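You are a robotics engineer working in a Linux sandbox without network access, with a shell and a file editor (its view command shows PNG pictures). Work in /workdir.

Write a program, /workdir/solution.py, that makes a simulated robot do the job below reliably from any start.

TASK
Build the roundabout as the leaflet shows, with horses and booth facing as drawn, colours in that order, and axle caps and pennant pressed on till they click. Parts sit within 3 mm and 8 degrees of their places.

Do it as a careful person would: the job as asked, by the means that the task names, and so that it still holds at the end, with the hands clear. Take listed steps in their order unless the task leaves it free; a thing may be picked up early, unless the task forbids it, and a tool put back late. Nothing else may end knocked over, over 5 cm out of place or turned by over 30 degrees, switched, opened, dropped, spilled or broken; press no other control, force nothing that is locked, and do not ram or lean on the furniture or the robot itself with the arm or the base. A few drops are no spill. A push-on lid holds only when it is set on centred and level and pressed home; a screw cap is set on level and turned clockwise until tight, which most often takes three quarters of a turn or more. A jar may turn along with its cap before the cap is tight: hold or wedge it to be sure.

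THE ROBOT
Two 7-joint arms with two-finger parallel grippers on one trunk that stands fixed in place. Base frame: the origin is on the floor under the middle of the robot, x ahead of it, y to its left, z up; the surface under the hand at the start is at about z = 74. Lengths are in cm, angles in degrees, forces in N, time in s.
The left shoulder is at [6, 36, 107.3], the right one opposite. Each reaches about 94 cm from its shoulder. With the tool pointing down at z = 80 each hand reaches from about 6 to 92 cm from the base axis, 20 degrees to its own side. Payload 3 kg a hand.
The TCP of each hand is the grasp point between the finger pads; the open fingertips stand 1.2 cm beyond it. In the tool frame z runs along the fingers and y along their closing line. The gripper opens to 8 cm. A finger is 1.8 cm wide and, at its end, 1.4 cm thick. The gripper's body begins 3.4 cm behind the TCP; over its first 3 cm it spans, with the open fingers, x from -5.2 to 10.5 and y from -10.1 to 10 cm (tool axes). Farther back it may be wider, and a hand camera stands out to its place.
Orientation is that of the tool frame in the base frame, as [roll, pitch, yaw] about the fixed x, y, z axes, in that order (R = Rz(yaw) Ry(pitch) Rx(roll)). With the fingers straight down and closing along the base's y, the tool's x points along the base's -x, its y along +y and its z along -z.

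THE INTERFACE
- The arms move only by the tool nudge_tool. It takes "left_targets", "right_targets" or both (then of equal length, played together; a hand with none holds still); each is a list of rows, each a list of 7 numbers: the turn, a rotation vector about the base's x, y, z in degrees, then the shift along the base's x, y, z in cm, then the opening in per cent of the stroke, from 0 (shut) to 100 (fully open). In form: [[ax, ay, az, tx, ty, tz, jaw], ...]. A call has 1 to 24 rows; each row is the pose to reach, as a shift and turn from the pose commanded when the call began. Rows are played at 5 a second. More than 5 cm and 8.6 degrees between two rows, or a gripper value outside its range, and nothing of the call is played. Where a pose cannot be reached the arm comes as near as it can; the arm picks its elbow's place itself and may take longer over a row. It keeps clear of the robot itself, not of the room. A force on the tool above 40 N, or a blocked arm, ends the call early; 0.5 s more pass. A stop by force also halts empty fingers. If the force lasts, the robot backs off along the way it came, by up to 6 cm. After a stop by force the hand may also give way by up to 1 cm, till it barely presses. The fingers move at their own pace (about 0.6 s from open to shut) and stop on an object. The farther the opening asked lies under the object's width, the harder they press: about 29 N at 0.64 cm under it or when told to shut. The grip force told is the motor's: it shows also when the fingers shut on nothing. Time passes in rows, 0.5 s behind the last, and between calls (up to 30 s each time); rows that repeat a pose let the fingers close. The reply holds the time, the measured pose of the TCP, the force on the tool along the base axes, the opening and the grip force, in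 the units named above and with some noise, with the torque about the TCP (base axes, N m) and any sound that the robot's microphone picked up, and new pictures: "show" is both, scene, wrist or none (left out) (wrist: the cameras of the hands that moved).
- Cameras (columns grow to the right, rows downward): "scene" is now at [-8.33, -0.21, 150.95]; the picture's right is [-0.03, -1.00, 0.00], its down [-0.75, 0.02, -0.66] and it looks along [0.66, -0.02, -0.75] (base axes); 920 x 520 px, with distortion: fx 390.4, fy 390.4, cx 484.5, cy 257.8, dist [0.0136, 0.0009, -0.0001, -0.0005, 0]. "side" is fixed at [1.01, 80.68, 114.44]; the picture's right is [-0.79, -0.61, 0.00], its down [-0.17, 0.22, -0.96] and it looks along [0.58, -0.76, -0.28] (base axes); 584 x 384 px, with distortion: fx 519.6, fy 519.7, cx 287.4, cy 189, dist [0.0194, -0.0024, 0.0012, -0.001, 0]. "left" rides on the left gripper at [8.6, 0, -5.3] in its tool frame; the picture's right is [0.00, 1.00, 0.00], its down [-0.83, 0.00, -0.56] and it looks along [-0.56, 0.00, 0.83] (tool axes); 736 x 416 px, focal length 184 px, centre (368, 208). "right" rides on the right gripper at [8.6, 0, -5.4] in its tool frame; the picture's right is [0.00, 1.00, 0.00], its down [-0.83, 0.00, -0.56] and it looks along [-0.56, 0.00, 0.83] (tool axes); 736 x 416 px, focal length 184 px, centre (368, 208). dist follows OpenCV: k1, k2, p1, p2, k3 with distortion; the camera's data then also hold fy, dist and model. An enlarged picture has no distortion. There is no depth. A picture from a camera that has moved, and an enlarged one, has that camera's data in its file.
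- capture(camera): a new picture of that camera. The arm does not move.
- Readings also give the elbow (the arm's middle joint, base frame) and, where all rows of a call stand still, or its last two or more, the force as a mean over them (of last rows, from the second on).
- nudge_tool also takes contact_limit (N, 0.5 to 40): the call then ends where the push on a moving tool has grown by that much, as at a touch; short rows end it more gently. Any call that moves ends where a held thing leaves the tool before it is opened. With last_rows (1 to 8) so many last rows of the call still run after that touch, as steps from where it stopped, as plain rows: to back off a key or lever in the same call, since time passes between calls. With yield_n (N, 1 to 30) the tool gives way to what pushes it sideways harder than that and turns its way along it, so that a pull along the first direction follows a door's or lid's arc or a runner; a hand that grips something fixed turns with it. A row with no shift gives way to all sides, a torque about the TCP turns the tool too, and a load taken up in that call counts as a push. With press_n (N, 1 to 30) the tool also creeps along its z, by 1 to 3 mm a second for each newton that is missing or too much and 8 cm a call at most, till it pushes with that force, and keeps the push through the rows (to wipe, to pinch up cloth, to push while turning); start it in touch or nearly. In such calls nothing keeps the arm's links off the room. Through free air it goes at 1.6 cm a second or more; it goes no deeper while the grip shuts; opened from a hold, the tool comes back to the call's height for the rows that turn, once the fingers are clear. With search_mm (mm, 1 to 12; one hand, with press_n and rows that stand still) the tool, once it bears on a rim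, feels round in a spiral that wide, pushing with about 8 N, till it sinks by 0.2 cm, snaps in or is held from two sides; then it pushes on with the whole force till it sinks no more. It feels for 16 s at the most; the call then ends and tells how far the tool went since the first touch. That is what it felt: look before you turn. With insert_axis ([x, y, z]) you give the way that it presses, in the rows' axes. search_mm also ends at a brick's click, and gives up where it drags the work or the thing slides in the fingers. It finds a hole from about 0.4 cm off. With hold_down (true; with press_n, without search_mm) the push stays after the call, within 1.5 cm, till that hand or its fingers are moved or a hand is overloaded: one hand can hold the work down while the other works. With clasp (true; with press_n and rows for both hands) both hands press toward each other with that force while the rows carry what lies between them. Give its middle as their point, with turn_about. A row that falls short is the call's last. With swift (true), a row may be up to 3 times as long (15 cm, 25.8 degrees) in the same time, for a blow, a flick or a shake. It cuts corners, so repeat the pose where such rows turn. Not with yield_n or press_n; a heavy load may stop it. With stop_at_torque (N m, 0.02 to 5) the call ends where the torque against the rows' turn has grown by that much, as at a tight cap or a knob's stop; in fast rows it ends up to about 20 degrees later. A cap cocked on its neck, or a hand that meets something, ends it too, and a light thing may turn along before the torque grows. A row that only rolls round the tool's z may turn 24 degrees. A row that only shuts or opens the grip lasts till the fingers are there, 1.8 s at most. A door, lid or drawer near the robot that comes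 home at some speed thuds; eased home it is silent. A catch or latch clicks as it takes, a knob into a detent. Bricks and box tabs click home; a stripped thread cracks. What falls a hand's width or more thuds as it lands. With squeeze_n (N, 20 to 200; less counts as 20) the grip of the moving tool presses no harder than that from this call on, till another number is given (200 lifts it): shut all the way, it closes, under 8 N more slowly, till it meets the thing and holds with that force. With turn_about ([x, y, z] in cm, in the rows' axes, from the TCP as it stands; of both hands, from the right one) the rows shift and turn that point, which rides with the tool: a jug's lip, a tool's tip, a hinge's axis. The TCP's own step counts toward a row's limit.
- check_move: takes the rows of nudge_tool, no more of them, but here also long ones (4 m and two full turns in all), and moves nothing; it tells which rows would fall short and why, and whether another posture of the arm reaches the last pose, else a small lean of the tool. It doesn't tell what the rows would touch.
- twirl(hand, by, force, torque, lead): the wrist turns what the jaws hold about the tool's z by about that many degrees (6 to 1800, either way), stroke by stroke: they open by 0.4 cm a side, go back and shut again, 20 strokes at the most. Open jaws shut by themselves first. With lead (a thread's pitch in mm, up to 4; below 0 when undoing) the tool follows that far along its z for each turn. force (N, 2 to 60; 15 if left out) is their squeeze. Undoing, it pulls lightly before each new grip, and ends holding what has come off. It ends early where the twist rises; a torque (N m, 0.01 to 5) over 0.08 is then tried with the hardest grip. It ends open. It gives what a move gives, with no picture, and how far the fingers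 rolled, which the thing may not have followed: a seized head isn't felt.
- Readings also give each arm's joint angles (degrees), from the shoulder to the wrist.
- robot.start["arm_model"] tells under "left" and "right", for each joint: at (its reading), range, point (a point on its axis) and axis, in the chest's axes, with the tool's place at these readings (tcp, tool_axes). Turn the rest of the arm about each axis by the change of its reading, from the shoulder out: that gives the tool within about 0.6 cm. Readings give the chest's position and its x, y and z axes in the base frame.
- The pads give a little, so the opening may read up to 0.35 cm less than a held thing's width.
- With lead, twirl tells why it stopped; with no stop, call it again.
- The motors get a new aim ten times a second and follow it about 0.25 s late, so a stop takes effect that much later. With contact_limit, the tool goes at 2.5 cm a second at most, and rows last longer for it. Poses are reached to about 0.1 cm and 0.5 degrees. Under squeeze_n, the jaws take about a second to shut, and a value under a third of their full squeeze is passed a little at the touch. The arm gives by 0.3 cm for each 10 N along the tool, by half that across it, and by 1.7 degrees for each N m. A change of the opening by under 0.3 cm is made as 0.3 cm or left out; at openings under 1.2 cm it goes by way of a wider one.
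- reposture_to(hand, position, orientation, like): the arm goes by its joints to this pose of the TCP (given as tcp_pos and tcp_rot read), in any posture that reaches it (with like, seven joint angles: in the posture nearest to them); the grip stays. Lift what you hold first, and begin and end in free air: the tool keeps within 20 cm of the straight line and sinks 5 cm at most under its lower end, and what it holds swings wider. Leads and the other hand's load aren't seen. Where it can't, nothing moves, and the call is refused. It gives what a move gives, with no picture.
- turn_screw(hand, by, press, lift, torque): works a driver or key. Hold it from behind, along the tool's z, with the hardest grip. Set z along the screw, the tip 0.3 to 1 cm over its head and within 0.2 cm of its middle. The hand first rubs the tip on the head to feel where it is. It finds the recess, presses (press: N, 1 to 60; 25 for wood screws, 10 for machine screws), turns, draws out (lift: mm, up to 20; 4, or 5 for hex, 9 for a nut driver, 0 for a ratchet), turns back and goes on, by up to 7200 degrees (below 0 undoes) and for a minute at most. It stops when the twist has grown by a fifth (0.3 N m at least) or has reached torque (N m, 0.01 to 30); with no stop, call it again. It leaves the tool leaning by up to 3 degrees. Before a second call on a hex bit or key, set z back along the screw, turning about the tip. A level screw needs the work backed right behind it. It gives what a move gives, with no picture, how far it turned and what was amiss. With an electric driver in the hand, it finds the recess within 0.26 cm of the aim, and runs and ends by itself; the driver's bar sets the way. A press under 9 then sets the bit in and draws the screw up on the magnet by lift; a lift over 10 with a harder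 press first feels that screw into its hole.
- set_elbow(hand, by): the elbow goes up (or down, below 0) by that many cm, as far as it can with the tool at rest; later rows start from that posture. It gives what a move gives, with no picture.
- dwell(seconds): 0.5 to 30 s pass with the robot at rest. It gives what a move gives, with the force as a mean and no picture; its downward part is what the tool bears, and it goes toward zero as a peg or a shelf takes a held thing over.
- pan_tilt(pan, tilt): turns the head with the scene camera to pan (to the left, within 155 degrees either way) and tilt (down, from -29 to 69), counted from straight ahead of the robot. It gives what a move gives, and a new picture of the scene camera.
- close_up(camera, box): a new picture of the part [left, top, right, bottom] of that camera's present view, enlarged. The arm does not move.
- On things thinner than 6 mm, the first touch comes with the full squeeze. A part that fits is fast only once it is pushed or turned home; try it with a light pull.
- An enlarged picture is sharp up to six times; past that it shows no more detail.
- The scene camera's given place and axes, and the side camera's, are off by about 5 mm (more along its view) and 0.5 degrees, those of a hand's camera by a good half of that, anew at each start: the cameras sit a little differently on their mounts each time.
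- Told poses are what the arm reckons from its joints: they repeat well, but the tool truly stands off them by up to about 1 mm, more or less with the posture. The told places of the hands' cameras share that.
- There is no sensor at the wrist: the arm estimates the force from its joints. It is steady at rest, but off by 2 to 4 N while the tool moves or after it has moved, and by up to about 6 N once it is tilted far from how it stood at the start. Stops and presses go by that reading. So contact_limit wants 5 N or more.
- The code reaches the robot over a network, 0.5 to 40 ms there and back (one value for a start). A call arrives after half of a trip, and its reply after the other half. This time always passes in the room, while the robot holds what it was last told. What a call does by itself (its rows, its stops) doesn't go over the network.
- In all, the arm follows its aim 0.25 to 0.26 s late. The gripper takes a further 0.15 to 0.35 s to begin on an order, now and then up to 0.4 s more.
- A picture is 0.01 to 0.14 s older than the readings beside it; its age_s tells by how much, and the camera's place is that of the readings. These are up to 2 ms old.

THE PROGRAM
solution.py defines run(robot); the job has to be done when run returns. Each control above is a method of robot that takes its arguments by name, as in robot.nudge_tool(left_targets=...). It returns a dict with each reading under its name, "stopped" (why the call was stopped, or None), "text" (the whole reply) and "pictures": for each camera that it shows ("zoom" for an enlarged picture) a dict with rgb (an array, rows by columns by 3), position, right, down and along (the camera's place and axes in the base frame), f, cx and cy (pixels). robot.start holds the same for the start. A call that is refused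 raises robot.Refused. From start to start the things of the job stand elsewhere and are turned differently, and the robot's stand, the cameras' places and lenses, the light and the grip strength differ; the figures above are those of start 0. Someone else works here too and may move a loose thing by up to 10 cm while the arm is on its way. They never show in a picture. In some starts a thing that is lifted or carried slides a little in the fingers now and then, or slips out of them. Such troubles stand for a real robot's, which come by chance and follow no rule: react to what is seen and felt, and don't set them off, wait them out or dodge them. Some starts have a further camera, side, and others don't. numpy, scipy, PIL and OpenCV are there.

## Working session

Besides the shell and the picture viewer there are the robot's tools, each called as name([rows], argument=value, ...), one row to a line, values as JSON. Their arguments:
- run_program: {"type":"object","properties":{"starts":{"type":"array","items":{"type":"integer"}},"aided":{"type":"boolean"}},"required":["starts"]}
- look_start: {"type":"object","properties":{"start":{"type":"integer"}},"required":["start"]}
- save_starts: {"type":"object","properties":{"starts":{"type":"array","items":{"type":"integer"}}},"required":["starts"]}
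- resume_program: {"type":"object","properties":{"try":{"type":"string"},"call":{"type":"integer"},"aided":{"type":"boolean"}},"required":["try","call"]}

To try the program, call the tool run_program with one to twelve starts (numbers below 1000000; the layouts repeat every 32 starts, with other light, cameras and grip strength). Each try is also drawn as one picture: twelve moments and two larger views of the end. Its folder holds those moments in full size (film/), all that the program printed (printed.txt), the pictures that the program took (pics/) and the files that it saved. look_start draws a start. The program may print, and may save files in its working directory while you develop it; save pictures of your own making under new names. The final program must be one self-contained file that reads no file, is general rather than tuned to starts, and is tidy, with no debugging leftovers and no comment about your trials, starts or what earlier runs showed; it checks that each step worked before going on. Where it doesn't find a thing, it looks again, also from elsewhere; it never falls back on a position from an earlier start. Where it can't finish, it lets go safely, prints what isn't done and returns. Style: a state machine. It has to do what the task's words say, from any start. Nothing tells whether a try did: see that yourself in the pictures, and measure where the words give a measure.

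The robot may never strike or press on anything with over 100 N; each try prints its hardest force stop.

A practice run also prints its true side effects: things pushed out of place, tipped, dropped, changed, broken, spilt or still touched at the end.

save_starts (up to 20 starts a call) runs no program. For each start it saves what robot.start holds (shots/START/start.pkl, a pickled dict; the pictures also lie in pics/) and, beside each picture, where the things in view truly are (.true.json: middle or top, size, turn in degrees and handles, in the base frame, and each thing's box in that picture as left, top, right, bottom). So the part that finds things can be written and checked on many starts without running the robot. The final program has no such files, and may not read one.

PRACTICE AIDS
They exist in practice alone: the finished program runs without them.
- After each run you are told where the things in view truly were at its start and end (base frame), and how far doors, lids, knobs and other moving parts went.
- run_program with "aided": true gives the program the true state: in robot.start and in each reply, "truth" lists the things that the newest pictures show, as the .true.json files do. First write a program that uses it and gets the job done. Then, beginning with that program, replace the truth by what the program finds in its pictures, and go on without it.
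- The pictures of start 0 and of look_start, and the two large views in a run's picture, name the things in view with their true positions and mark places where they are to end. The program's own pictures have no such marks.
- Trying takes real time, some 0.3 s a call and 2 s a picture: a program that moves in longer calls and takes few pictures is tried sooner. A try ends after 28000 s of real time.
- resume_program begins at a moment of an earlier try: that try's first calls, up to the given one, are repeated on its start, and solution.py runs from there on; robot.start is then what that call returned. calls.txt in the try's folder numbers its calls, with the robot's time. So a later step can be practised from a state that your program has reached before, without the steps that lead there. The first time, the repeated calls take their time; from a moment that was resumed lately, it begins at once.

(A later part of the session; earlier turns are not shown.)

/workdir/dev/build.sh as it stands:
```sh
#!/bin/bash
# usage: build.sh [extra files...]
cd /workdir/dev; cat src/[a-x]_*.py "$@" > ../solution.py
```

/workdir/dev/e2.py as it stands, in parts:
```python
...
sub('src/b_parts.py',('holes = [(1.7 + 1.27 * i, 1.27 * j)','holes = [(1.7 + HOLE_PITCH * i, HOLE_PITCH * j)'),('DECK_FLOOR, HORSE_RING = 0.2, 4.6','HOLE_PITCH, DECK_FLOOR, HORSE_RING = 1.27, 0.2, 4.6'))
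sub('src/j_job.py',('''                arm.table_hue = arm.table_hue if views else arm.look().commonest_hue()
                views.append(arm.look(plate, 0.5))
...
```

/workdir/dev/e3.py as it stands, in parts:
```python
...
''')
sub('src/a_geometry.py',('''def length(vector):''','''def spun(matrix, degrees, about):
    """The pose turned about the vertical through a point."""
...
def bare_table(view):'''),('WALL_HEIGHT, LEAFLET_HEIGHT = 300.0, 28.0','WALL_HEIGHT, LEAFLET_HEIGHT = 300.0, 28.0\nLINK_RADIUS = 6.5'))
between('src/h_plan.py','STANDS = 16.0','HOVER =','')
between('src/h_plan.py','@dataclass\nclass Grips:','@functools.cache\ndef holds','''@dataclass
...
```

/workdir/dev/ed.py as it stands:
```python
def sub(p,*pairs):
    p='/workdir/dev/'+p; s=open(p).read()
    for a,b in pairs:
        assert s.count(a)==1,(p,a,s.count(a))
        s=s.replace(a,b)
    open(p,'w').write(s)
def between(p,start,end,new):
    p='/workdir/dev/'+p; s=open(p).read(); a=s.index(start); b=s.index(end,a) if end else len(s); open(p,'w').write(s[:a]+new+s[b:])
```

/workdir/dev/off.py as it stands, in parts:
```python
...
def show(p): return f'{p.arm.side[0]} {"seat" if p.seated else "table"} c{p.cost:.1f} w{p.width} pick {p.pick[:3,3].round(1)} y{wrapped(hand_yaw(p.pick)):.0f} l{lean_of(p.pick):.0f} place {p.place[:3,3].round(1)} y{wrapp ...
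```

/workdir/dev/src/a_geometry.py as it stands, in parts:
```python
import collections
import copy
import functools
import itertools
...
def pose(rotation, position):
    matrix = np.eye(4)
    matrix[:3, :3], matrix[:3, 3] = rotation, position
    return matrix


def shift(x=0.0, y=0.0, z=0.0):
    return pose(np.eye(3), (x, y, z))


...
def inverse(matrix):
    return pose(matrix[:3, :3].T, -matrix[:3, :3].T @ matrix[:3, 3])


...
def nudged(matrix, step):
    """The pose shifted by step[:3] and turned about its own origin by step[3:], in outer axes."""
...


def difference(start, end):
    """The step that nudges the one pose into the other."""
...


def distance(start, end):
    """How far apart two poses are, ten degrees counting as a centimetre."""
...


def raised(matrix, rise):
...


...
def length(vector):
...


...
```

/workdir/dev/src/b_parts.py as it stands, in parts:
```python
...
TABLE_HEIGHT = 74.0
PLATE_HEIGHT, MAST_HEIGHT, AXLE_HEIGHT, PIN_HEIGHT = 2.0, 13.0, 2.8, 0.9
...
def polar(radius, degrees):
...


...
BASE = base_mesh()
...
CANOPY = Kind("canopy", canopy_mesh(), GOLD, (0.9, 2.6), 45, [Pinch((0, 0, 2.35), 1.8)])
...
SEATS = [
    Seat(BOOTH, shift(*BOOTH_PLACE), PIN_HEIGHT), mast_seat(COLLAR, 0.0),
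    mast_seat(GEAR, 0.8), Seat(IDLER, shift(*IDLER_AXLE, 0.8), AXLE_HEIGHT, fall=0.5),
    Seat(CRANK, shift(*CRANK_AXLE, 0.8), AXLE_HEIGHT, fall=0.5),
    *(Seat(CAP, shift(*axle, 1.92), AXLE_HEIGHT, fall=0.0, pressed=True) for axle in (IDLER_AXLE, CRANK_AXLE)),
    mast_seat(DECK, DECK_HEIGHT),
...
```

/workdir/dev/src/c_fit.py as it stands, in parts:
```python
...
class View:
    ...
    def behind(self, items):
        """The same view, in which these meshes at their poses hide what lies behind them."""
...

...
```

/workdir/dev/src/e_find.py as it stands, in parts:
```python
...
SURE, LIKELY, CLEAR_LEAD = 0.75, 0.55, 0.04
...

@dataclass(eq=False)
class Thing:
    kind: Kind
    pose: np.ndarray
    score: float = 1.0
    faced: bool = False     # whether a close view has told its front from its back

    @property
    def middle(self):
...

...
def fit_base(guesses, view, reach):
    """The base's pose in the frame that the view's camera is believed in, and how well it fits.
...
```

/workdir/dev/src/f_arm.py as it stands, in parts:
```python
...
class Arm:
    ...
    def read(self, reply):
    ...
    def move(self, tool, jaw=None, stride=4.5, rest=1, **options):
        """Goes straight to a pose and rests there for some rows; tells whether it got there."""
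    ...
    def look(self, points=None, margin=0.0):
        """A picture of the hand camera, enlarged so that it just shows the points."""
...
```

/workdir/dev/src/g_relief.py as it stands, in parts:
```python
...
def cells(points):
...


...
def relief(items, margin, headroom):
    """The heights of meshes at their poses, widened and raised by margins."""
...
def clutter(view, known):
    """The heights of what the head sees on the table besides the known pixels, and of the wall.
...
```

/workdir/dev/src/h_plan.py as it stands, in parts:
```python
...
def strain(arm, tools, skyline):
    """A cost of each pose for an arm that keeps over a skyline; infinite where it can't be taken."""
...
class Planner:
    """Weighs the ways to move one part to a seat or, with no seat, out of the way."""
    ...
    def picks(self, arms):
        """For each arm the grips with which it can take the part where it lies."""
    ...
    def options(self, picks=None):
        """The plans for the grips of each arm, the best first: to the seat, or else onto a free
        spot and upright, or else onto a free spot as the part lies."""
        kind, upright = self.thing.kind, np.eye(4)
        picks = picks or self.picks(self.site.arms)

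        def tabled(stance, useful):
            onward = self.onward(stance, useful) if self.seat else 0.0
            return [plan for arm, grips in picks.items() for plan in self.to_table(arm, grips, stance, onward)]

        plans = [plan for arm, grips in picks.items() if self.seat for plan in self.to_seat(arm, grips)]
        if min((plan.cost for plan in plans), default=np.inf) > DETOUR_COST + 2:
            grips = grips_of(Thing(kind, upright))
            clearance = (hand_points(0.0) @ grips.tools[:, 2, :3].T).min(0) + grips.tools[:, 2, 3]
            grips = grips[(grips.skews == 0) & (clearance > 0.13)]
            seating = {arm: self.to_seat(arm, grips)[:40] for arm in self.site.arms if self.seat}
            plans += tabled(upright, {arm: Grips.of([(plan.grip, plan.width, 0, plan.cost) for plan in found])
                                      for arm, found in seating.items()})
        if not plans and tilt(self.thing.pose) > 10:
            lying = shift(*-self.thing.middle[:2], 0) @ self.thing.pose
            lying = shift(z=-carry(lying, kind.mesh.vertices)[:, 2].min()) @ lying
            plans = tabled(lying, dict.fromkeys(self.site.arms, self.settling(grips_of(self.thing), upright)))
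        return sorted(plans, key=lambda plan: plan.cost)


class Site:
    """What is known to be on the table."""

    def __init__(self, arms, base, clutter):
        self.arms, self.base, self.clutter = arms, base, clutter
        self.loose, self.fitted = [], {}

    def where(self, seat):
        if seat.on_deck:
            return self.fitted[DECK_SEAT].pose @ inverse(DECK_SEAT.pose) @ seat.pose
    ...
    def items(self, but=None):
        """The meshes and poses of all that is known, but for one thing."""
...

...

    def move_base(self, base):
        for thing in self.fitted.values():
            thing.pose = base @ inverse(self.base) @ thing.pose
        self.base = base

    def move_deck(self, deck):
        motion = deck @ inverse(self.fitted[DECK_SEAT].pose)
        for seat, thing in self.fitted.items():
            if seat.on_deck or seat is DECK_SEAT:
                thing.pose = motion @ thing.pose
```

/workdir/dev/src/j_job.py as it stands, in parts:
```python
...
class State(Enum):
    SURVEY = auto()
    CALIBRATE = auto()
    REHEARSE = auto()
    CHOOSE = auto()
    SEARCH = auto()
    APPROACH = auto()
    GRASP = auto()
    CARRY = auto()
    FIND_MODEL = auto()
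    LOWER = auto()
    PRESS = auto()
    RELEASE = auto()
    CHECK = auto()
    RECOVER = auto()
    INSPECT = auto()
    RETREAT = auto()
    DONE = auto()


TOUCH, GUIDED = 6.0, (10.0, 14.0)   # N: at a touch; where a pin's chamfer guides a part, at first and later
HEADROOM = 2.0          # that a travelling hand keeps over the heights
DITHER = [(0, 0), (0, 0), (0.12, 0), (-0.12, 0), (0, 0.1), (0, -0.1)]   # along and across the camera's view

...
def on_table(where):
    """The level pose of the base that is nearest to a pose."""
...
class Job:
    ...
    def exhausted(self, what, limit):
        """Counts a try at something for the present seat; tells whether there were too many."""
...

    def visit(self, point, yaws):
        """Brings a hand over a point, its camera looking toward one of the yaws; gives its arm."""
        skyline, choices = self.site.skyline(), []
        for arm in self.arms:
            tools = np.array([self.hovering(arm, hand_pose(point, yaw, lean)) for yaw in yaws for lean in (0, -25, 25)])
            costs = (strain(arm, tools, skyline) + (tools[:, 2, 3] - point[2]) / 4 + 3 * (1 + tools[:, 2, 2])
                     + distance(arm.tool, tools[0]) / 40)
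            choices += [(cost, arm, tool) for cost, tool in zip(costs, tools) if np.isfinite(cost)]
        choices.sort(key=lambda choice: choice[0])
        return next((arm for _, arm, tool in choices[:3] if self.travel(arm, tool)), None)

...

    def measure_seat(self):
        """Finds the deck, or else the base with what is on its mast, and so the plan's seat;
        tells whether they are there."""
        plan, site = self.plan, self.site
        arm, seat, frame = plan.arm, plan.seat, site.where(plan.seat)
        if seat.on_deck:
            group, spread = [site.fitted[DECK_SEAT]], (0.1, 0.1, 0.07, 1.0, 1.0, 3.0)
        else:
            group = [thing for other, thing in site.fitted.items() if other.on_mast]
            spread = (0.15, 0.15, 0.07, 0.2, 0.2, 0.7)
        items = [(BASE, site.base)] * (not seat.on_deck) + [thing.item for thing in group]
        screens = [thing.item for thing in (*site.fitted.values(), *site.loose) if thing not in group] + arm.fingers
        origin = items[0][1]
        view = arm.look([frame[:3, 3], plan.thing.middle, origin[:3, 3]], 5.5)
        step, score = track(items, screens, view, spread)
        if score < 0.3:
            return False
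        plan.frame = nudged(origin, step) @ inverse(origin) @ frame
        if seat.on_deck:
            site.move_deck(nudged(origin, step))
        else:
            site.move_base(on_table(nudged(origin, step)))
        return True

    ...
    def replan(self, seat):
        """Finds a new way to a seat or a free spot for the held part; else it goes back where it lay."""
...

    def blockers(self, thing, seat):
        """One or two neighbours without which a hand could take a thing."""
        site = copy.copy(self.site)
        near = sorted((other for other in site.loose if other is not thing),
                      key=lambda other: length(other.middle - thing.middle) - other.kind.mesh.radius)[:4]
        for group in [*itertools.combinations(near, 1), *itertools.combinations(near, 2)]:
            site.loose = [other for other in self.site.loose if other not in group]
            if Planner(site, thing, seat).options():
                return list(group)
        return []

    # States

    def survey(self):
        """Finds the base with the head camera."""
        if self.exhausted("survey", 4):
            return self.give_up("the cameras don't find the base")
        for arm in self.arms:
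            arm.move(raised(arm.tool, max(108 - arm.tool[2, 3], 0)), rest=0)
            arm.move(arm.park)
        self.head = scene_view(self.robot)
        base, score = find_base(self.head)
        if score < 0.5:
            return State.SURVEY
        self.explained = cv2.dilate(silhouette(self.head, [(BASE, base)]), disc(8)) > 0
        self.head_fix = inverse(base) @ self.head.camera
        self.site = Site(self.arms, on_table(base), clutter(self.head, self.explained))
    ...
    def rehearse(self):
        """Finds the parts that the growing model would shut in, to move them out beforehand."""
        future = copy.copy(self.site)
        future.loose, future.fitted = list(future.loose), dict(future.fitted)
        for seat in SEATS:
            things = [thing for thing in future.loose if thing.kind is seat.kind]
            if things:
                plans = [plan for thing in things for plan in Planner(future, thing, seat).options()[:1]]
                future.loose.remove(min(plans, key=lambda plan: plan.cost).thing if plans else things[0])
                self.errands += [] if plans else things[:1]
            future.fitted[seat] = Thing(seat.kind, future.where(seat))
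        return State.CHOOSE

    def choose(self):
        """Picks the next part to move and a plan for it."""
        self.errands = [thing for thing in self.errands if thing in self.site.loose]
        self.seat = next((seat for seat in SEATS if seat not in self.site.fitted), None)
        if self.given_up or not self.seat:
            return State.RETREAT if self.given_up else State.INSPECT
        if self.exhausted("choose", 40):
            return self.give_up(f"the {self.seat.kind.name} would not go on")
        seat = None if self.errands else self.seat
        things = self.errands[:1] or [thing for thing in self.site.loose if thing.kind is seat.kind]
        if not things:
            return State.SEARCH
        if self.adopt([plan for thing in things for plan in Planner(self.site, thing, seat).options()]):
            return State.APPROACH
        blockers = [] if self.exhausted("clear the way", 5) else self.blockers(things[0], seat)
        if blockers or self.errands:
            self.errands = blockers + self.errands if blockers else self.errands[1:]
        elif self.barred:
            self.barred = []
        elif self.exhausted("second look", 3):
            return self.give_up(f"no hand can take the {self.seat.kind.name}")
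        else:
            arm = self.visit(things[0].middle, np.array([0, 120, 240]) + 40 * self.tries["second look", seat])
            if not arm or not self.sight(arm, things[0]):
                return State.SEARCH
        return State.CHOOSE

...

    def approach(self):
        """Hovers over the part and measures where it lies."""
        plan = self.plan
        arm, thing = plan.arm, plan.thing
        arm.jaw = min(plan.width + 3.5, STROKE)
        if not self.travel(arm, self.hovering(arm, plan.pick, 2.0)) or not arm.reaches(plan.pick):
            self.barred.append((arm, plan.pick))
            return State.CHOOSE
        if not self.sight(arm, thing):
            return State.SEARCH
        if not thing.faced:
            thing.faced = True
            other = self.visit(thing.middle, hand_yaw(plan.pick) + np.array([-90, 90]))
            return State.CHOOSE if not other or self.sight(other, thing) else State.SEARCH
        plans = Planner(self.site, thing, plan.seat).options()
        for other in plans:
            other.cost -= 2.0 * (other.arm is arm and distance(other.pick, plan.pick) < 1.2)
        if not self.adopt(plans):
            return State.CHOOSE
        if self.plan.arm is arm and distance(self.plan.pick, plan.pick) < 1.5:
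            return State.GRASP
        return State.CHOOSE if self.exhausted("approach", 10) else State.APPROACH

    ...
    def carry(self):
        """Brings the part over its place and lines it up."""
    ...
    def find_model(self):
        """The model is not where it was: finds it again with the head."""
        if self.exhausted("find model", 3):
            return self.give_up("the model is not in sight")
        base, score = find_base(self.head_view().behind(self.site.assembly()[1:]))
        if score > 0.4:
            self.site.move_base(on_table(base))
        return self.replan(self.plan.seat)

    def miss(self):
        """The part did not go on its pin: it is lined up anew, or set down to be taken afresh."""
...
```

```bash
cd /workdir/dev; cat > e1.py <<'E'
from ed import *
sub('src/h_plan.py',('''        picks = picks or self.picks(self.site.arms)

''','''        picks = picks or self.picks(self.site.arms)
        if not any(len(grips.costs) for grips in picks.values()):
            return []

'''),('''    def move_base(self, base):
        for thing in self.fitted.values():
            thing.pose = base @ inverse(self.base) @ thing.pose
        self.base = base
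''','''    def swept(self, berth):
        """The map's cells that the base covers on its way to a berth."""
        way = np.linspace(0, difference(self.base, berth), 5)
        return relief([(BASE, nudged(self.base, step)) for step in way], 0.8, 0) > 0

    def lying_in(self, area):
        return [thing for thing in self.loose if area[cells(carry(thing.pose, thing.kind.mesh.vertices))].any()]

    def supposing(self, base, without=()):
        """Another site, with the model at a pose and some of the loose things gone."""
        other = Site(self.arms, self.base, self.clutter)
        other.loose = [thing for thing in self.loose if thing not in without]
        other.fitted = {seat: replace(thing) for seat, thing in self.fitted.items()}
        other.move_base(base)
        return other

    def move_base(self, base):
        for thing in self.fitted.values():
            thing.pose = base @ inverse(self.base) @ thing.pose
        self.base = base
'''),('''class Site:
''','''@dataclass(eq=False)
class Berth:
    """A pose to which the model is to be shifted."""
    pose: np.ndarray


class Site:
'''))
between('src/h_plan.py','    def move_deck(','XXXXX','') if 0 else None
open('src/h_plan.py','a').write('''
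    def blockers(self, thing, seat):
        """One or two neighbours without which a hand could take a thing."""
        near = sorted((other for other in self.loose if other is not thing),
                      key=lambda other: length(other.middle - thing.middle) - other.kind.mesh.radius)[:4]
        groups = [*itertools.combinations(near, 1), *itertools.combinations(near, 2)]
        return next((list(group) for group in groups
                     if Planner(self.supposing(self.base, group), thing, seat).options()), [])

    def shunt(self, thing):
        """The errands that free a thing which the model shuts in: the model aside, the thing out,
        the model back. Under its canopy the mast can't be held."""
        if any(seat.kind is CANOPY for seat in self.fitted):
            return []
        choices = []
        for reach, angle in itertools.product((5.0, 8.0), range(0, 360, 45)):
            berth = shift(*polar(reach, angle)) @ self.base
            area = self.swept(berth) & ~self.swept(self.base)
            others = self.lying_in(area)
            if thing not in others and (np.abs(self.clutter[area] - TABLE_HEIGHT) > 1).mean() < 0.02:
                choices.append((reach + 5 * len(others), berth, others))
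        for _, berth, others in sorted(choices, key=lambda choice: choice[0]):
            if Planner(self.supposing(berth, others), thing, None).options():
                return [Berth(berth), thing, Berth(self.base)]
        return []
''')
between('src/j_job.py','    def blockers(','    # States','')
sub('src/j_job.py',('    SEARCH = auto()\n','    SEARCH = auto()\n    SHIFT_MODEL = auto()\n'),
('''        future = copy.copy(self.site)
        future.loose, future.fitted = list(future.loose), dict(future.fitted)
''','''        future = self.site.supposing(self.site.base)
'''),
('''        self.errands = [thing for thing in self.errands if thing in self.site.loose]
        self.seat = next((seat for seat in SEATS if seat not in self.site.fitted), None)
''','''        site = self.site
        self.errands = [errand for errand in self.errands if isinstance(errand, Berth) or errand in site.loose]
        self.seat = next((seat for seat in SEATS if seat not in site.fitted), None)
'''),
('''        seat = None if self.errands else self.seat
        things = self.errands[:1] or [thing for thing in self.site.loose if thing.kind is seat.kind]
''','''        if self.errands and isinstance(self.errands[0], Berth):
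            return State.SHIFT_MODEL
        seat = None if self.errands else self.seat
        things = self.errands[:1] or [thing for thing in site.loose if thing.kind is seat.kind]
'''),
('''for plan in Planner(self.site, thing, seat).options()]):
            return State.APPROACH
        blockers = [] if self.exhausted("clear the way", 5) else self.blockers(things[0], seat)
        if blockers or self.errands:
            self.errands = blockers + self.errands if blockers else self.errands[1:]
''','''for plan in Planner(site, thing, seat).options()]):
            return State.APPROACH
        way = [] if self.exhausted("clear the way", 6) else site.blockers(things[0], seat) or site.shunt(things[0])
        if way or self.errands:
            self.errands = way + self.errands if way else self.errands[1:]
'''),
('''    def visit(self, point, yaws):
        """Brings a hand over a point, its camera looking toward one of the yaws; gives its arm."""
''','''    def visit(self, point, yaws, onward=np.eye(4)):
        """Brings a hand over a point, its camera looking toward one of the yaws, from where it can
        also make an onward motion; gives its arm."""
'''),
('''            costs = (strain(arm, tools, skyline) + (tools[:, 2, 3] - point[2]) / 4 + 3 * (1 + tools[:, 2, 2])
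                     + distance(arm.tool, tools[0]) / 40)
''','''            costs = (np.maximum(strain(arm, tools, skyline), strain(arm, onward @ tools, skyline))
                     + (tools[:, 2, 3] - point[2]) / 4 + 3 * (1 + tools[:, 2, 2]) + distance(arm.tool, tools[0]) / 40)
'''),
('''    def measure_seat(self):
''','''    def measure_model(self, arm):
        """Measures where the base stands; tells whether it is about where it was believed to be."""
        site = self.site
        view = arm.look(carry(site.base, BASE.vertices * (1, 1, 0)), 2.0).behind(site.items()[1:] + arm.fingers)
        base, score = fit_base([site.base], view, 2.0)
        if score > LIKELY:
            site.move_base(on_table(base))
        return score > LIKELY

    def measure_seat(self):
'''),
('''    def approach(self):
''','''    def shift_model(self):
        """Lifts the model a little by its mast and stands it on the first errand's berth."""
        site, berth = self.site, self.errands[0].pose
        if distance(site.base, berth) < 0.15 or self.exhausted(self.errands[0], 4):
            self.errands.pop(0)
            return State.CHOOSE
        others = site.lying_in(site.swept(berth) & ~site.swept(site.base))
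        if others:
            self.errands = others + self.errands
            return State.CHOOSE
        arm = self.visit(carry(site.base, MAST_GRIP), range(0, 360, 30), berth @ inverse(site.base))
        if not arm or not self.measure_model(arm):
            return State.FIND_MODEL
        pick = pose(arm.aim[:3, :3], carry(site.base, MAST_GRIP))
        grip = inverse(site.base) @ pick
        arm.move(raised(pick, 4), jaw=3.0, rest=4)
        if arm.move(pick, stride=0.5, contact_limit=TOUCH + 2):
            with contextlib.suppress(Slipped):
                arm.grip(0)
                arm.move(raised(pick, MODEL_LIFT), stride=0.15)
                arm.move(raised(berth @ grip, MODEL_LIFT), stride=0.5, contact_limit=2 * TOUCH)
                arm.move(raised(arm.aim, -MODEL_LIFT), stride=0.15, contact_limit=2 * TOUCH)
            site.move_base(on_table(arm.tool @ inverse(grip)))
            arm.grip(3.0)
        arm.move(raised(arm.aim, 4), stride=1.0)
        return State.CHOOSE if self.measure_model(arm) else State.FIND_MODEL

    def approach(self):
'''),
('''        return self.replan(self.plan.seat)

    def miss(''','''        return self.replan(self.plan.seat) if self.held else State.CHOOSE

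    def miss('''),
('''DITHER = [''','''MAST_GRIP, MODEL_LIFT = (0, 0, MAST_HEIGHT - 1.5), 0.45
DITHER = ['''))
sub('src/a_geometry.py',('import copy\n','import contextlib\nimport copy\n'))
E
python e1.py; cat > t47.py <<'E'
from off import *
for s,xy in ((10,(87.3,5.4)),(26,(84.6,6.7))):
    site=survey(s); t=min(site.loose,key=lambda t:length(t.middle[:2]-xy)); t0=time.time()
    print(s,[o.kind.name for o in site.blockers(t,None)],time.time()-t0)
    for reach, angle in itertools.product((5.0, 8.0), range(0, 360, 45)):
        berth = shift(*polar(reach, angle)) @ site.base; area=site.swept(berth)&~site.swept(site.base); o=site.lying_in(area)
        pl=Planner(site.supposing(berth,o),t,None).options()
        print(reach,angle,[x.kind.name for x in o],round((np.abs(site.clutter[area]-74)>1).mean(),3),show(pl[0]) if pl else None)
    t0=time.time(); w=site.shunt(t); print(w[0].pose[:3,3]-site.base[:3,3],time.time()-t0)
E
python t47.py | cut -c1-150
```

```text
10 [] 4.961738348007202
5.0 0 ['teal horse', 'idler gear'] 0.0 None
5.0 45 [] 0.0 None
5.0 90 [] 0.0 None
5.0 135 ['crank wheel'] 0.0 None
5.0 180 ['red horse', 'crank wheel'] 0.0 None
5.0 225 ['red horse', 'crank wheel'] 0.0 None
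5.0 270 [] 0.0 None
5.0 315 [] 0.0 None
8.0 0 ['teal horse', 'idler gear'] 0.0 None
8.0 45 ['idler gear'] 0.0 None
8.0 90 [] 0.0 l table c12.9 w1.3 pick [87.3  5.4 75.8] y7 l31 place [45.   5.  75.9] y-165 l31
8.0 135 ['crank wheel'] 0.0 None
8.0 180 ['red horse', 'crank wheel'] 0.0 None
8.0 225 ['red horse', 'crank wheel'] 0.0 l table c10.1 w1.3 pick [87.1  5.4 75.9] y-173 l-46 place [44.8  4.9 75.9] y-165 l-46
8.0 270 ['pennant'] 0.0 l table c9.3 w1.3 pick [87.3  5.4 75.8] y157 l-29 place [45.   5.  75.9] y-135 l-29
8.0 315 ['teal horse', 'idler gear', 'pennant'] 0.0 None
[0. 8. 0.] 2.992842197418213
26 [] 1.96978759765625
5.0 0 ['axle cap'] 0.0 None
5.0 45 ['thrust collar'] 0.0 None
5.0 90 ['thrust collar'] 0.0 r table c16.1 w3.35 pick [84.4  6.7 77.5] y-169 l-46 place [ 41.  -12.8  77.5] y90 l-46
5.0 135 ['thrust collar', 'large gear'] 0.0 l table c11.4 w3.35 pick [84.6  6.7 77.1] y-169 l-20 place [48.  18.  77.1] y-30 l-20
5.0 180 [] 0.0 l table c13.3 w1.05 pick [84.7  6.7 76.9] y-47 l20 place [42.9 17.  76.9] y-180 l20
5.0 225 [] 0.0 l table c12.7 w3.35 pick [84.4  6.7 77.5] y-169 l-46 place [43.2 17.1 77.5] y30 l-46
5.0 270 [] 0.0 l table c12.5 w1.05 pick [84.6  6.7 76.9] y-47 l31 place [43.  17.  76.9] y150 l31
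5.0 315 ['red horse'] 0.0 None
8.0 0 ['axle cap', 'red horse'] 0.0 None
8.0 45 ['thrust collar', 'axle cap'] 0.0 None
8.0 90 ['thrust collar'] 0.0 l table c11.4 w3.35 pick [84.6  6.7 77.1] y-169 l-20 place [43.  17.  77.1] y0 l-20
8.0 135 ['thrust collar', 'large gear', 'axle cap'] 0.0 l table c11.4 w3.35 pick [84.6  6.7 77.1] y-169 l-20 place [48.  18.  77.1] y-30 l-20
8.0 180 ['axle cap', 'idler gear'] 0.0 l table c11.4 w3.35 pick [84.6  6.7 77.1] y-169 l-20 place [43.  17.  77.1] y0 l-20
8.0 225 ['axle cap'] 0.0 l table c11.7 w3.35 pick [84.4  6.7 77. ] y-169 l-46 place [43.1 16.8 77. ] y-60 l-46
8.0 270 [] 0.0 l table c11.2 w3.35 pick [84.5  6.7 77.1] y-169 l-29 place [43.1 16.9 77.1] y-30 l-29
8.0 315 ['axle cap', 'red horse'] 0.0 None
[-5.  0.  0.] 1.082249641418457
```

```bash
cd /workdir/dev; cat > e1.py <<'E'
from ed import *
s=open('src/h_plan.py').read()
i=s.index('        choices = []\n        for reach, angle')
s=s[:i]+'''        choices = []
        for reach, angle in itertools.product((7.0, 10.0), range(0, 360, 45)):
            berth = shift(*polar(reach, angle)) @ self.base
            area = self.swept(berth) & ~self.swept(self.base)
            others = self.lying_in(area)
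            if thing not in others and (np.abs(self.clutter[area] - TABLE_HEIGHT) > 1).mean() < 0.02:
                choices += [(plan.cost + 4 * len(others) + reach / 5, berth)
                            for plan in Planner(self.supposing(berth, others), thing, None).options()[:1]]
        return [Berth(min(choices, key=lambda choice: choice[0])[1]), thing, Berth(self.base)] if choices else []
'''
open('src/h_plan.py','w').write(s)
E
python e1.py; sed -i 's/^    for reach, angle in.*/    for reach, angle in []:/' t47.py; python t47.py | cut -c1-150; ./build.sh x_dev.py
```

```text
10 [] 4.812465190887451
[  0. -10.   0.] 5.450365304946899
26 [] 1.924886703491211
[ 0. -7.  0.] 5.974144220352173
```

run_program(starts=[10,26,27,20,23,3,8], aided=true)

```text
start 10: the program ran to its end; ended at 867 s after 458 calls; force stops 0; side effects: none; picture: runs/026_start10/film.png
truly, at the start (base frame, cm): thrust collar middle [54.2, 0.5, 74.4], turned 69.0 degrees; large gear middle [66.0, 28.4, 75.2], turned -104.0 degrees; idler gear middle [87.3, 5.4, 74.5], turned 25.0 degrees; red crank wheel middle [62.8, 8.3, 75.5], turned -177.0 degrees; pay booth middle [56.7, -6.1, 76.1], turned -175.0 degrees; roundabout deck middle [80.3, 31.4, 75.0], turned -167.0 degrees; red horse middle [62.6, -1.7, 75.9], turned 145.0 degrees; teal horse middle [86.7, -1.2, 75.9], turned 60.0 degrees; yellow horse middle [49.8, -11.0, 75.9], turned -172.0 degrees; red horse middle [82.4, -20.8, 75.9], turned 129.0 degrees; teal horse middle [65.0, -16.3, 75.9], turned 53.0 degrees; yellow horse middle [64.2, -22.8, 75.9], turned 96.0 degrees; purple striped drum middle [69.4, -25.7, 75.1], turned -43.0 degrees; red striped drum middle [52.5, -17.8, 75.1],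 turned -28.0 degrees; striped canopy middle [85.4, -31.4, 75.3], turned 163.0 degrees; axle cap middle [91.0, 17.1, 74.5], turned 34.0 degrees
truly, at the end (base frame, cm): thrust collar middle [54.2, 0.5, 74.4], turned 69.0 degrees; large gear middle [66.0, 28.4, 75.2], turned -104.0 degrees; idler gear middle [45.0, 4.0, 74.5], turned 90.0 degrees; red crank wheel middle [62.8, 8.3, 75.5], turned -177.0 degrees; pay booth middle [56.7, -6.1, 76.1], turned -175.0 degrees; roundabout deck middle [80.3, 31.4, 75.0], turned -167.0 degrees; red horse middle [62.6, -1.7, 75.9], turned 145.0 degrees; teal horse middle [86.7, -1.2, 75.9], turned 60.0 degrees; yellow horse middle [49.8, -11.0, 75.9], turned -172.0 degrees; red horse middle [82.4, -20.8, 75.9], turned 129.0 degrees; teal horse middle [65.0, -16.3, 75.9], turned 53.0 degrees; yellow horse middle [64.2, -22.8, 75.9], turned 96.0 degrees; purple striped drum middle [69.4, -25.7, 75.1], turned -43.0 degrees; red striped drum middle [52.5, -17.8, 75.1], turned -28.0 degrees; striped canopy middle [85.4, -31.4, 75.3], turned 163.0 degrees; axle cap middle [91.0, 17.1, 74.5], turned 34.0 degrees
Giving up: the pay booth would not go on
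Not fitted: pay booth, thrust collar, large gear, idler gear, crank wheel, axle cap, axle cap, deck, red horse, red horse, yellow horse, yellow horse, teal horse, teal horse, purple drum, red drum, canopy, pennant

start 26: the program ran to its end; ended at 1095 s after 732 calls; force stops 0; side effects: none; picture: runs/026_start26/film.png
truly, at the start (base frame, cm): thrust collar middle [69.8, 20.0, 74.4], turned -2.0 degrees; large gear middle [56.7, 19.6, 75.2], turned 2.0 degrees; idler gear middle [54.5, 0.9, 74.5], turned 119.0 degrees; red crank wheel middle [79.7, -11.4, 75.5], turned 26.0 degrees; pay booth middle [60.2, -35.9, 76.1], turned 18.0 degrees; roundabout deck middle [77.7, 31.5, 75.0], turned -19.0 degrees; red horse middle [84.6, 6.7, 75.9], turned 101.0 degrees; teal horse middle [78.1, -34.6, 75.9], turned 130.0 degrees; yellow horse middle [48.3, -3.6, 75.9], turned -96.0 degrees; red horse middle [79.4, -6.6, 75.9], turned 3.0 degrees; teal horse middle [48.5, 7.2, 75.9], turned 19.0 degrees; yellow horse middle [56.7, -14.8, 75.9], turned -112.0 degrees; purple striped drum middle [55.1, -28.7, 75.1], turned 145.0 degrees; red striped drum middle [86.0, -13.8, 75.1], turned 179.0 degrees; striped canopy middle [72.6, -23.7, 75.3], turned -113.0 degrees; axle cap middle [56.8, 6.8, 74.5], turned -154.0 degrees
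truly, at the end (base frame, cm): thrust collar middle [68.9, 4.8, 76.4], turned 137.0 degrees; large gear middle [68.9, 4.8, 78.0], turned 94.0 degrees; idler gear middle [69.3, -0.7, 77.3], turned -176.0 degrees; red crank wheel middle [69.5, -3.8, 78.3], turned -86.0 degrees; pay booth middle [73.8, -3.2, 78.1], turned -86.0 degrees; roundabout deck middle [68.9, 4.8, 80.2], turned -145.0 degrees; red horse middle [73.5, 5.1, 81.3], turned 95.0 degrees; teal horse middle [70.9, 8.9, 81.3], turned 155.0 degrees; yellow horse middle [71.6, 1.0, 81.3], turned 35.0 degrees; red horse middle [64.3, 4.3, 81.3], turned -85.0 degrees; teal horse middle [67.0, 0.6, 81.3], turned -25.0 degrees; yellow horse middle [66.3, 8.5, 81.3], turned -146.0 degrees; purple striped drum middle [68.9, 4.8, 82.3], turned -27.0 degrees; red striped drum middle [69.0, 4.8, 84.5], turned -87.0 degrees; striped canopy middle [68.9, 4.8, 86.9], turned -177.0 degrees; axle cap middle [69.4, -3.8, 78.5], turned 165.0 degrees
The roundabout is built.

start 27: the program ran to its end; ended at 811 s after 577 calls; force stops 0; side effects: none; picture: runs/026_start27/film.png
truly, at the start (base frame, cm): thrust collar middle [79.7, -2.4, 74.4], turned -177.0 degrees; large gear middle [43.3, 23.5, 75.2], turned -142.0 degrees; idler gear middle [77.2, 11.5, 74.5], turned 76.0 degrees; red crank wheel middle [78.2, -18.7, 75.5], turned -109.0 degrees; pay booth middle [51.8, -8.0, 76.1], turned 10.0 degrees; roundabout deck middle [68.1, 29.3, 75.0], turned 161.0 degrees; red horse middle [49.6, 12.2, 75.9], turned 3.0 degrees; teal horse middle [75.1, -6.6, 75.9], turned 170.0 degrees; yellow horse middle [45.9, -10.4, 75.9], turned 153.0 degrees; red horse middle [71.7, -19.4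, 75.9], turned -71.0 degrees; teal horse middle [57.0, -20.0, 75.9], turned 102.0 degrees; yellow horse middle [49.8, -15.8, 75.9], turned 97.0 degrees; purple striped drum middle [65.2, -7.7, 75.1], turned -84.0 degrees; red striped drum middle [63.5, -21.2, 75.1], turned 47.0 degrees; striped canopy middle [88.1, -27.0, 75.3], turned -92.0 degrees; axle cap middle [55.2, 18.8, 74.5], turned -74.0 degrees
truly, at the end (base frame, cm): thrust collar middle [64.7, 8.0, 76.4], turned 124.0 degrees; large gear middle [64.7, 8.0, 78.0], turned -150.0 degrees; idler gear middle [64.7, 2.5, 77.3], turned 0.0 degrees; red crank wheel middle [64.7, -0.6, 78.3], turned -89.0 degrees; pay booth middle [69.1, -0.2, 78.1], turned -90.0 degrees; roundabout deck middle [64.7, 8.0, 80.2], turned 150.0 degrees; red horse middle [69.3, 8.0, 81.3], turned 90.0 degrees; teal horse middle [62.4, 4.0, 81.3], turned -31.0 degrees; yellow horse middle [62.4, 12.0, 81.3], turned -150.0 degrees; red horse middle [60.1, 8.0, 81.3], turned -90.0 degrees; teal horse middle [67.0, 12.0, 81.3], turned 149.0 degrees; yellow horse middle [67.0, 4.1, 81.3], turned 30.0 degrees; purple striped drum middle [64.7, 8.0, 82.3], turned 90.0 degrees; red striped drum middle [64.7, 8.0, 84.5], turned 30.0 degrees; striped canopy middle [64.7, 8.0, 86.9], turned -135.0 degrees; axle cap middle [64.7, -0.6, 78.5], turned -14.0 degrees
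The roundabout is built.

start 20: the program ran to its end; ended at 804 s after 553 calls; force stops 0; side effects: none; picture: runs/026_start20/film.png
truly, at the start (base frame, cm): thrust collar middle [71.9, 18.1, 74.4], turned 9.0 degrees; large gear middle [60.3, 25.5, 75.2], turned 103.0 degrees; idler gear middle [72.0, -8.3, 74.5], turned -62.0 degrees; red crank wheel middle [45.3, -14.6, 75.5], turned -86.0 degrees; pay booth middle [59.2, 11.4, 76.1], turned -174.0 degrees; roundabout deck middle [75.6, 29.4, 75.0], turned 86.0 degrees; red horse middle [81.5, -14.4, 75.9], turned 15.0 degrees; teal horse middle [60.4, -4.2, 75.9], turned -100.0 degrees; yellow horse middle [63.0, -19.5, 75.9], turned -150.0 degrees; red horse middle [56.4, 16.6, 75.9], turned 33.0 degrees; teal horse middle [74.5, -18.5, 75.9], turned -88.0 degrees; yellow horse middle [83.1, -9.8, 75.9], turned 162.0 degrees; purple striped drum middle [52.7, 6.6, 75.1], turned -134.0 degrees; red striped drum middle [61.7, -30.4, 75.1], turned 35.0 degrees; striped canopy middle [80.3, -35.7, 75.3], turned -164.0 degrees; axle cap middle [52.2, -4.0, 74.5], turned 56.0 degrees
truly, at the end (base frame, cm): thrust collar middle [69.7, 8.0, 76.4], turned 129.0 degrees; large gear middle [69.7, 8.0, 78.0], turned -90.0 degrees; idler gear middle [69.7, 2.5, 77.3], turned -90.0 degrees; red crank wheel middle [69.7, -0.6, 78.3], turned -90.0 degrees; pay booth middle [74.1, -0.3, 78.1], turned -90.0 degrees; roundabout deck middle [69.7, 8.0, 80.2], turned 90.0 degrees; red horse middle [74.3, 8.1, 81.3], turned 90.0 degrees; teal horse middle [72.0, 12.0, 81.3], turned 150.0 degrees; yellow horse middle [72.1, 4.1, 81.3], turned 30.0 degrees; red horse middle [65.2,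 7.9, 81.3], turned -90.0 degrees; teal horse middle [67.5, 4.0, 81.3], turned -30.0 degrees; yellow horse middle [67.4, 12.0, 81.3], turned -149.0 degrees; purple striped drum middle [69.7, 8.0, 82.3], turned -150.0 degrees; red striped drum middle [69.7, 8.0, 84.5], turned -150.0 degrees; striped canopy middle [69.7, 8.0, 86.9], turned -136.0 degrees; axle cap middle [69.7, 2.5, 78.5], turned -94.0 degrees
The roundabout is built.

start 23: the program ran to its end; ended at 994 s after 743 calls; force stops 1, the hardest at 40 N; side effects: none; picture: runs/026_start23/film.png
truly, at the start (base frame, cm): thrust collar middle [73.7, 18.5, 74.4], turned 98.0 degrees; large gear middle [44.1, 3.0, 75.2], turned -43.0 degrees; idler gear middle [48.4, 28.3, 74.5], turned -114.0 degrees; red crank wheel middle [54.2, 6.7, 75.5], turned 1.0 degrees; pay booth middle [54.1, -12.0, 76.1], turned 34.0 degrees; roundabout deck middle [64.5, 30.8, 75.0], turned 81.0 degrees; red horse middle [68.6, -10.5, 75.9], turned 57.0 degrees; teal horse middle [79.7, 12.4, 75.9], turned 52.0 degrees; yellow horse middle [33.9, -1.5, 75.9], turned 17.0 degrees; red horse middle [66.6, -24.3, 75.9], turned -75.0 degrees; teal horse middle [70.3, -5.8, 75.9], turned 19.0 degrees; yellow horse middle [43.1, -12.2, 75.9], turned 122.0 degrees; purple striped drum middle [80.1, 6.7, 75.1], turned -145.0 degrees; red striped drum middle [80.6, -3.2, 75.1], turned -142.0 degrees; striped canopy middle [81.3, -30.5, 75.3], turned -109.0 degrees; axle cap middle [65.2, -16.3, 74.5], turned 19.0 degrees
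truly, at the end (base frame, cm): thrust collar middle [64.7, 8.0, 76.4], turned -157.0 degrees; large gear middle [64.7, 8.0, 78.0], turned 150.0 degrees; idler gear middle [64.7, 2.6, 77.3], turned 180.0 degrees; red crank wheel middle [64.7, -0.5, 78.3], turned -90.0 degrees; pay booth middle [69.1, -0.3, 78.1], turned -90.0 degrees; roundabout deck middle [64.7, 8.1, 80.2], turned -150.0 degrees; red horse middle [60.2, 8.0, 81.4], turned -90.0 degrees; teal horse middle [79.7, 12.4, 75.9], turned 52.0 degrees; yellow horse middle [67.1, 4.1, 81.4], turned 30.0 degrees; red horse middle [69.4, 8.1, 81.3], turned 90.0 degrees; teal horse middle [67.0, 12.1, 81.3], turned 150.0 degrees; yellow horse middle [62.4, 12.0, 81.3], turned -150.0 degrees; purple striped drum middle [48.0, 0.1, 75.1], turned 0.0 degrees; red striped drum middle [45.9, -14.0, 75.1], turned 150.0 degrees; striped canopy middle [81.3, -30.5, 75.3], turned -109.0 degrees; axle cap middle [64.7, 2.5, 78.5], turned 168.0 degrees
Giving up: the teal horse would not go on
Not fitted: teal horse, purple drum, red drum, canopy, pennant

start 3: the program ran to its end; ended at 765 s after 534 calls; force stops 0; side effects: none; picture: runs/026_start3/film.png
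truly, at the start (base frame, cm): thrust collar middle [44.5, -11.1, 74.4], turned -14.0 degrees; large gear middle [54.6, 22.3, 75.2], turned 141.0 degrees; idler gear middle [53.0, 1.7, 74.5], turned -167.0 degrees; red crank wheel middle [44.9, -1.1, 75.5], turned 178.0 degrees; pay booth middle [64.6, -11.4, 76.1], turned -164.0 degrees; roundabout deck middle [71.0, 24.9, 75.0], turned 9.0 degrees; red horse middle [65.6, -16.9, 75.9], turned 12.0 degrees; teal horse middle [71.8, -17.2, 75.9], turned -23.0 degrees; yellow horse middle [76.3, 2.6, 75.9], turned 130.0 degrees; red horse middle [50.6, -18.5, 75.9], turned -89.0 degrees; teal horse middle [49.6, 9.6, 75.9], turned 29.0 degrees; yellow horse middle [61.0, -28.5, 75.9], turned 15.0 degrees; purple striped drum middle [75.5, -4.9, 75.1], turned 148.0 degrees; red striped drum middle [68.8, -28.9, 75.1], turned 51.0 degrees; striped canopy middle [79.4, -37.0, 75.3], turned -82.0 degrees; axle cap middle [56.1, -30.6, 74.5], turned 76.0 degrees
truly, at the end (base frame, cm): thrust collar middle [64.7, 8.0, 76.4], turned 122.0 degrees; large gear middle [64.7, 8.0, 78.0], turned 90.0 degrees; idler gear middle [64.7, 2.5, 77.3], turned -90.0 degrees; red crank wheel middle [64.7, -0.6, 78.3], turned -90.0 degrees; pay booth middle [69.1, -0.3, 78.1], turned -90.0 degrees; roundabout deck middle [64.7, 8.1, 80.2], turned -29.0 degrees; red horse middle [60.1, 7.9, 81.3], turned -89.0 degrees; teal horse middle [62.5, 4.0, 81.3], turned -30.0 degrees; yellow horse middle [62.3, 12.0, 81.3], turned -149.0 degrees; red horse middle [69.3, 8.2, 81.3], turned 92.0 degrees; teal horse middle [66.9, 12.1, 81.3], turned 151.0 degrees; yellow horse middle [67.1, 4.1, 81.3], turned 31.0 degrees; purple striped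 drum middle [64.7, 8.0, 82.3], turned -150.0 degrees; red striped drum middle [64.7, 8.0, 84.5], turned 30.0 degrees; striped canopy middle [64.7, 8.0, 86.9], turned -45.0 degrees; axle cap middle [64.7, -0.6, 78.5], turned 76.0 degrees
The roundabout is built.

start 8: the program ran to its end; ended at 808 s after 557 calls; force stops 1, the hardest at 40 N; side effects: none; picture: runs/026_start8/film.png
truly, at the start (base frame, cm): thrust collar middle [62.9, -10.1, 74.4], turned -27.0 degrees; large gear middle [41.1, 20.8, 75.2], turned 142.0 degrees; idler gear middle [72.5, -6.9, 74.5], turned 142.0 degrees; red crank wheel middle [57.8, 24.3, 75.5], turned -64.0 degrees; pay booth middle [51.5, -2.2, 76.1], turned -48.0 degrees; roundabout deck middle [72.2, 28.4, 75.0], turned -156.0 degrees; red horse middle [40.3, -11.7, 75.9], turned -148.0 degrees; teal horse middle [75.3, 15.9, 75.9], turned -33.0 degrees; yellow horse middle [41.1, -22.8, 75.9], turned -116.0 degrees; red horse middle [50.2, 12.2, 75.9], turned -60.0 degrees; teal horse middle [61.3, -38.7, 75.9], turned 124.0 degrees; yellow horse middle [67.5, -32.9, 75.9], turned 70.0 degrees; purple striped drum middle [46.1, -12.6, 75.1], turned 57.0 degrees; red striped drum middle [77.1, 5.2, 75.1], turned 20.0 degrees; striped canopy middle [84.5, -33.8, 75.3], turned -98.0 degrees; axle cap middle [66.5, -20.3, 74.5], turned -116.0 degrees
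truly, at the end (base frame, cm): thrust collar middle [64.7, 8.0, 76.4], turned -147.0 degrees; large gear middle [64.7, 8.0, 78.0], turned -150.0 degrees; idler gear middle [64.7, 2.5, 77.3], turned 90.0 degrees; red crank wheel middle [64.7, -0.6, 78.3], turned -90.0 degrees; pay booth middle [69.1, -0.3, 78.1], turned -90.0 degrees; roundabout deck middle [64.7, 8.0, 80.2], turned 150.0 degrees; red horse middle [69.3, 8.0, 81.3], turned 90.0 degrees; teal horse middle [62.4, 4.0, 81.3], turned -31.0 degrees; yellow horse middle [67.0, 4.0, 81.3], turned 30.0 degrees; red horse middle [60.1, 7.9, 81.3], turned -90.0 degrees; teal horse middle [67.0, 12.0, 81.3], turned 150.0 degrees; yellow horse middle [62.4, 11.9, 81.3], turned -150.0 degrees; purple striped drum middle [64.7, 8.0, 82.3], turned -150.0 degrees; red striped drum middle [64.7, 8.0, 84.5], turned -90.0 degrees; striped canopy middle [64.7, 8.0, 86.9], turned 180.0 degrees; axle cap middle [64.7, -0.6, 78.5], turned 48.0 degrees
The roundabout is built.
```

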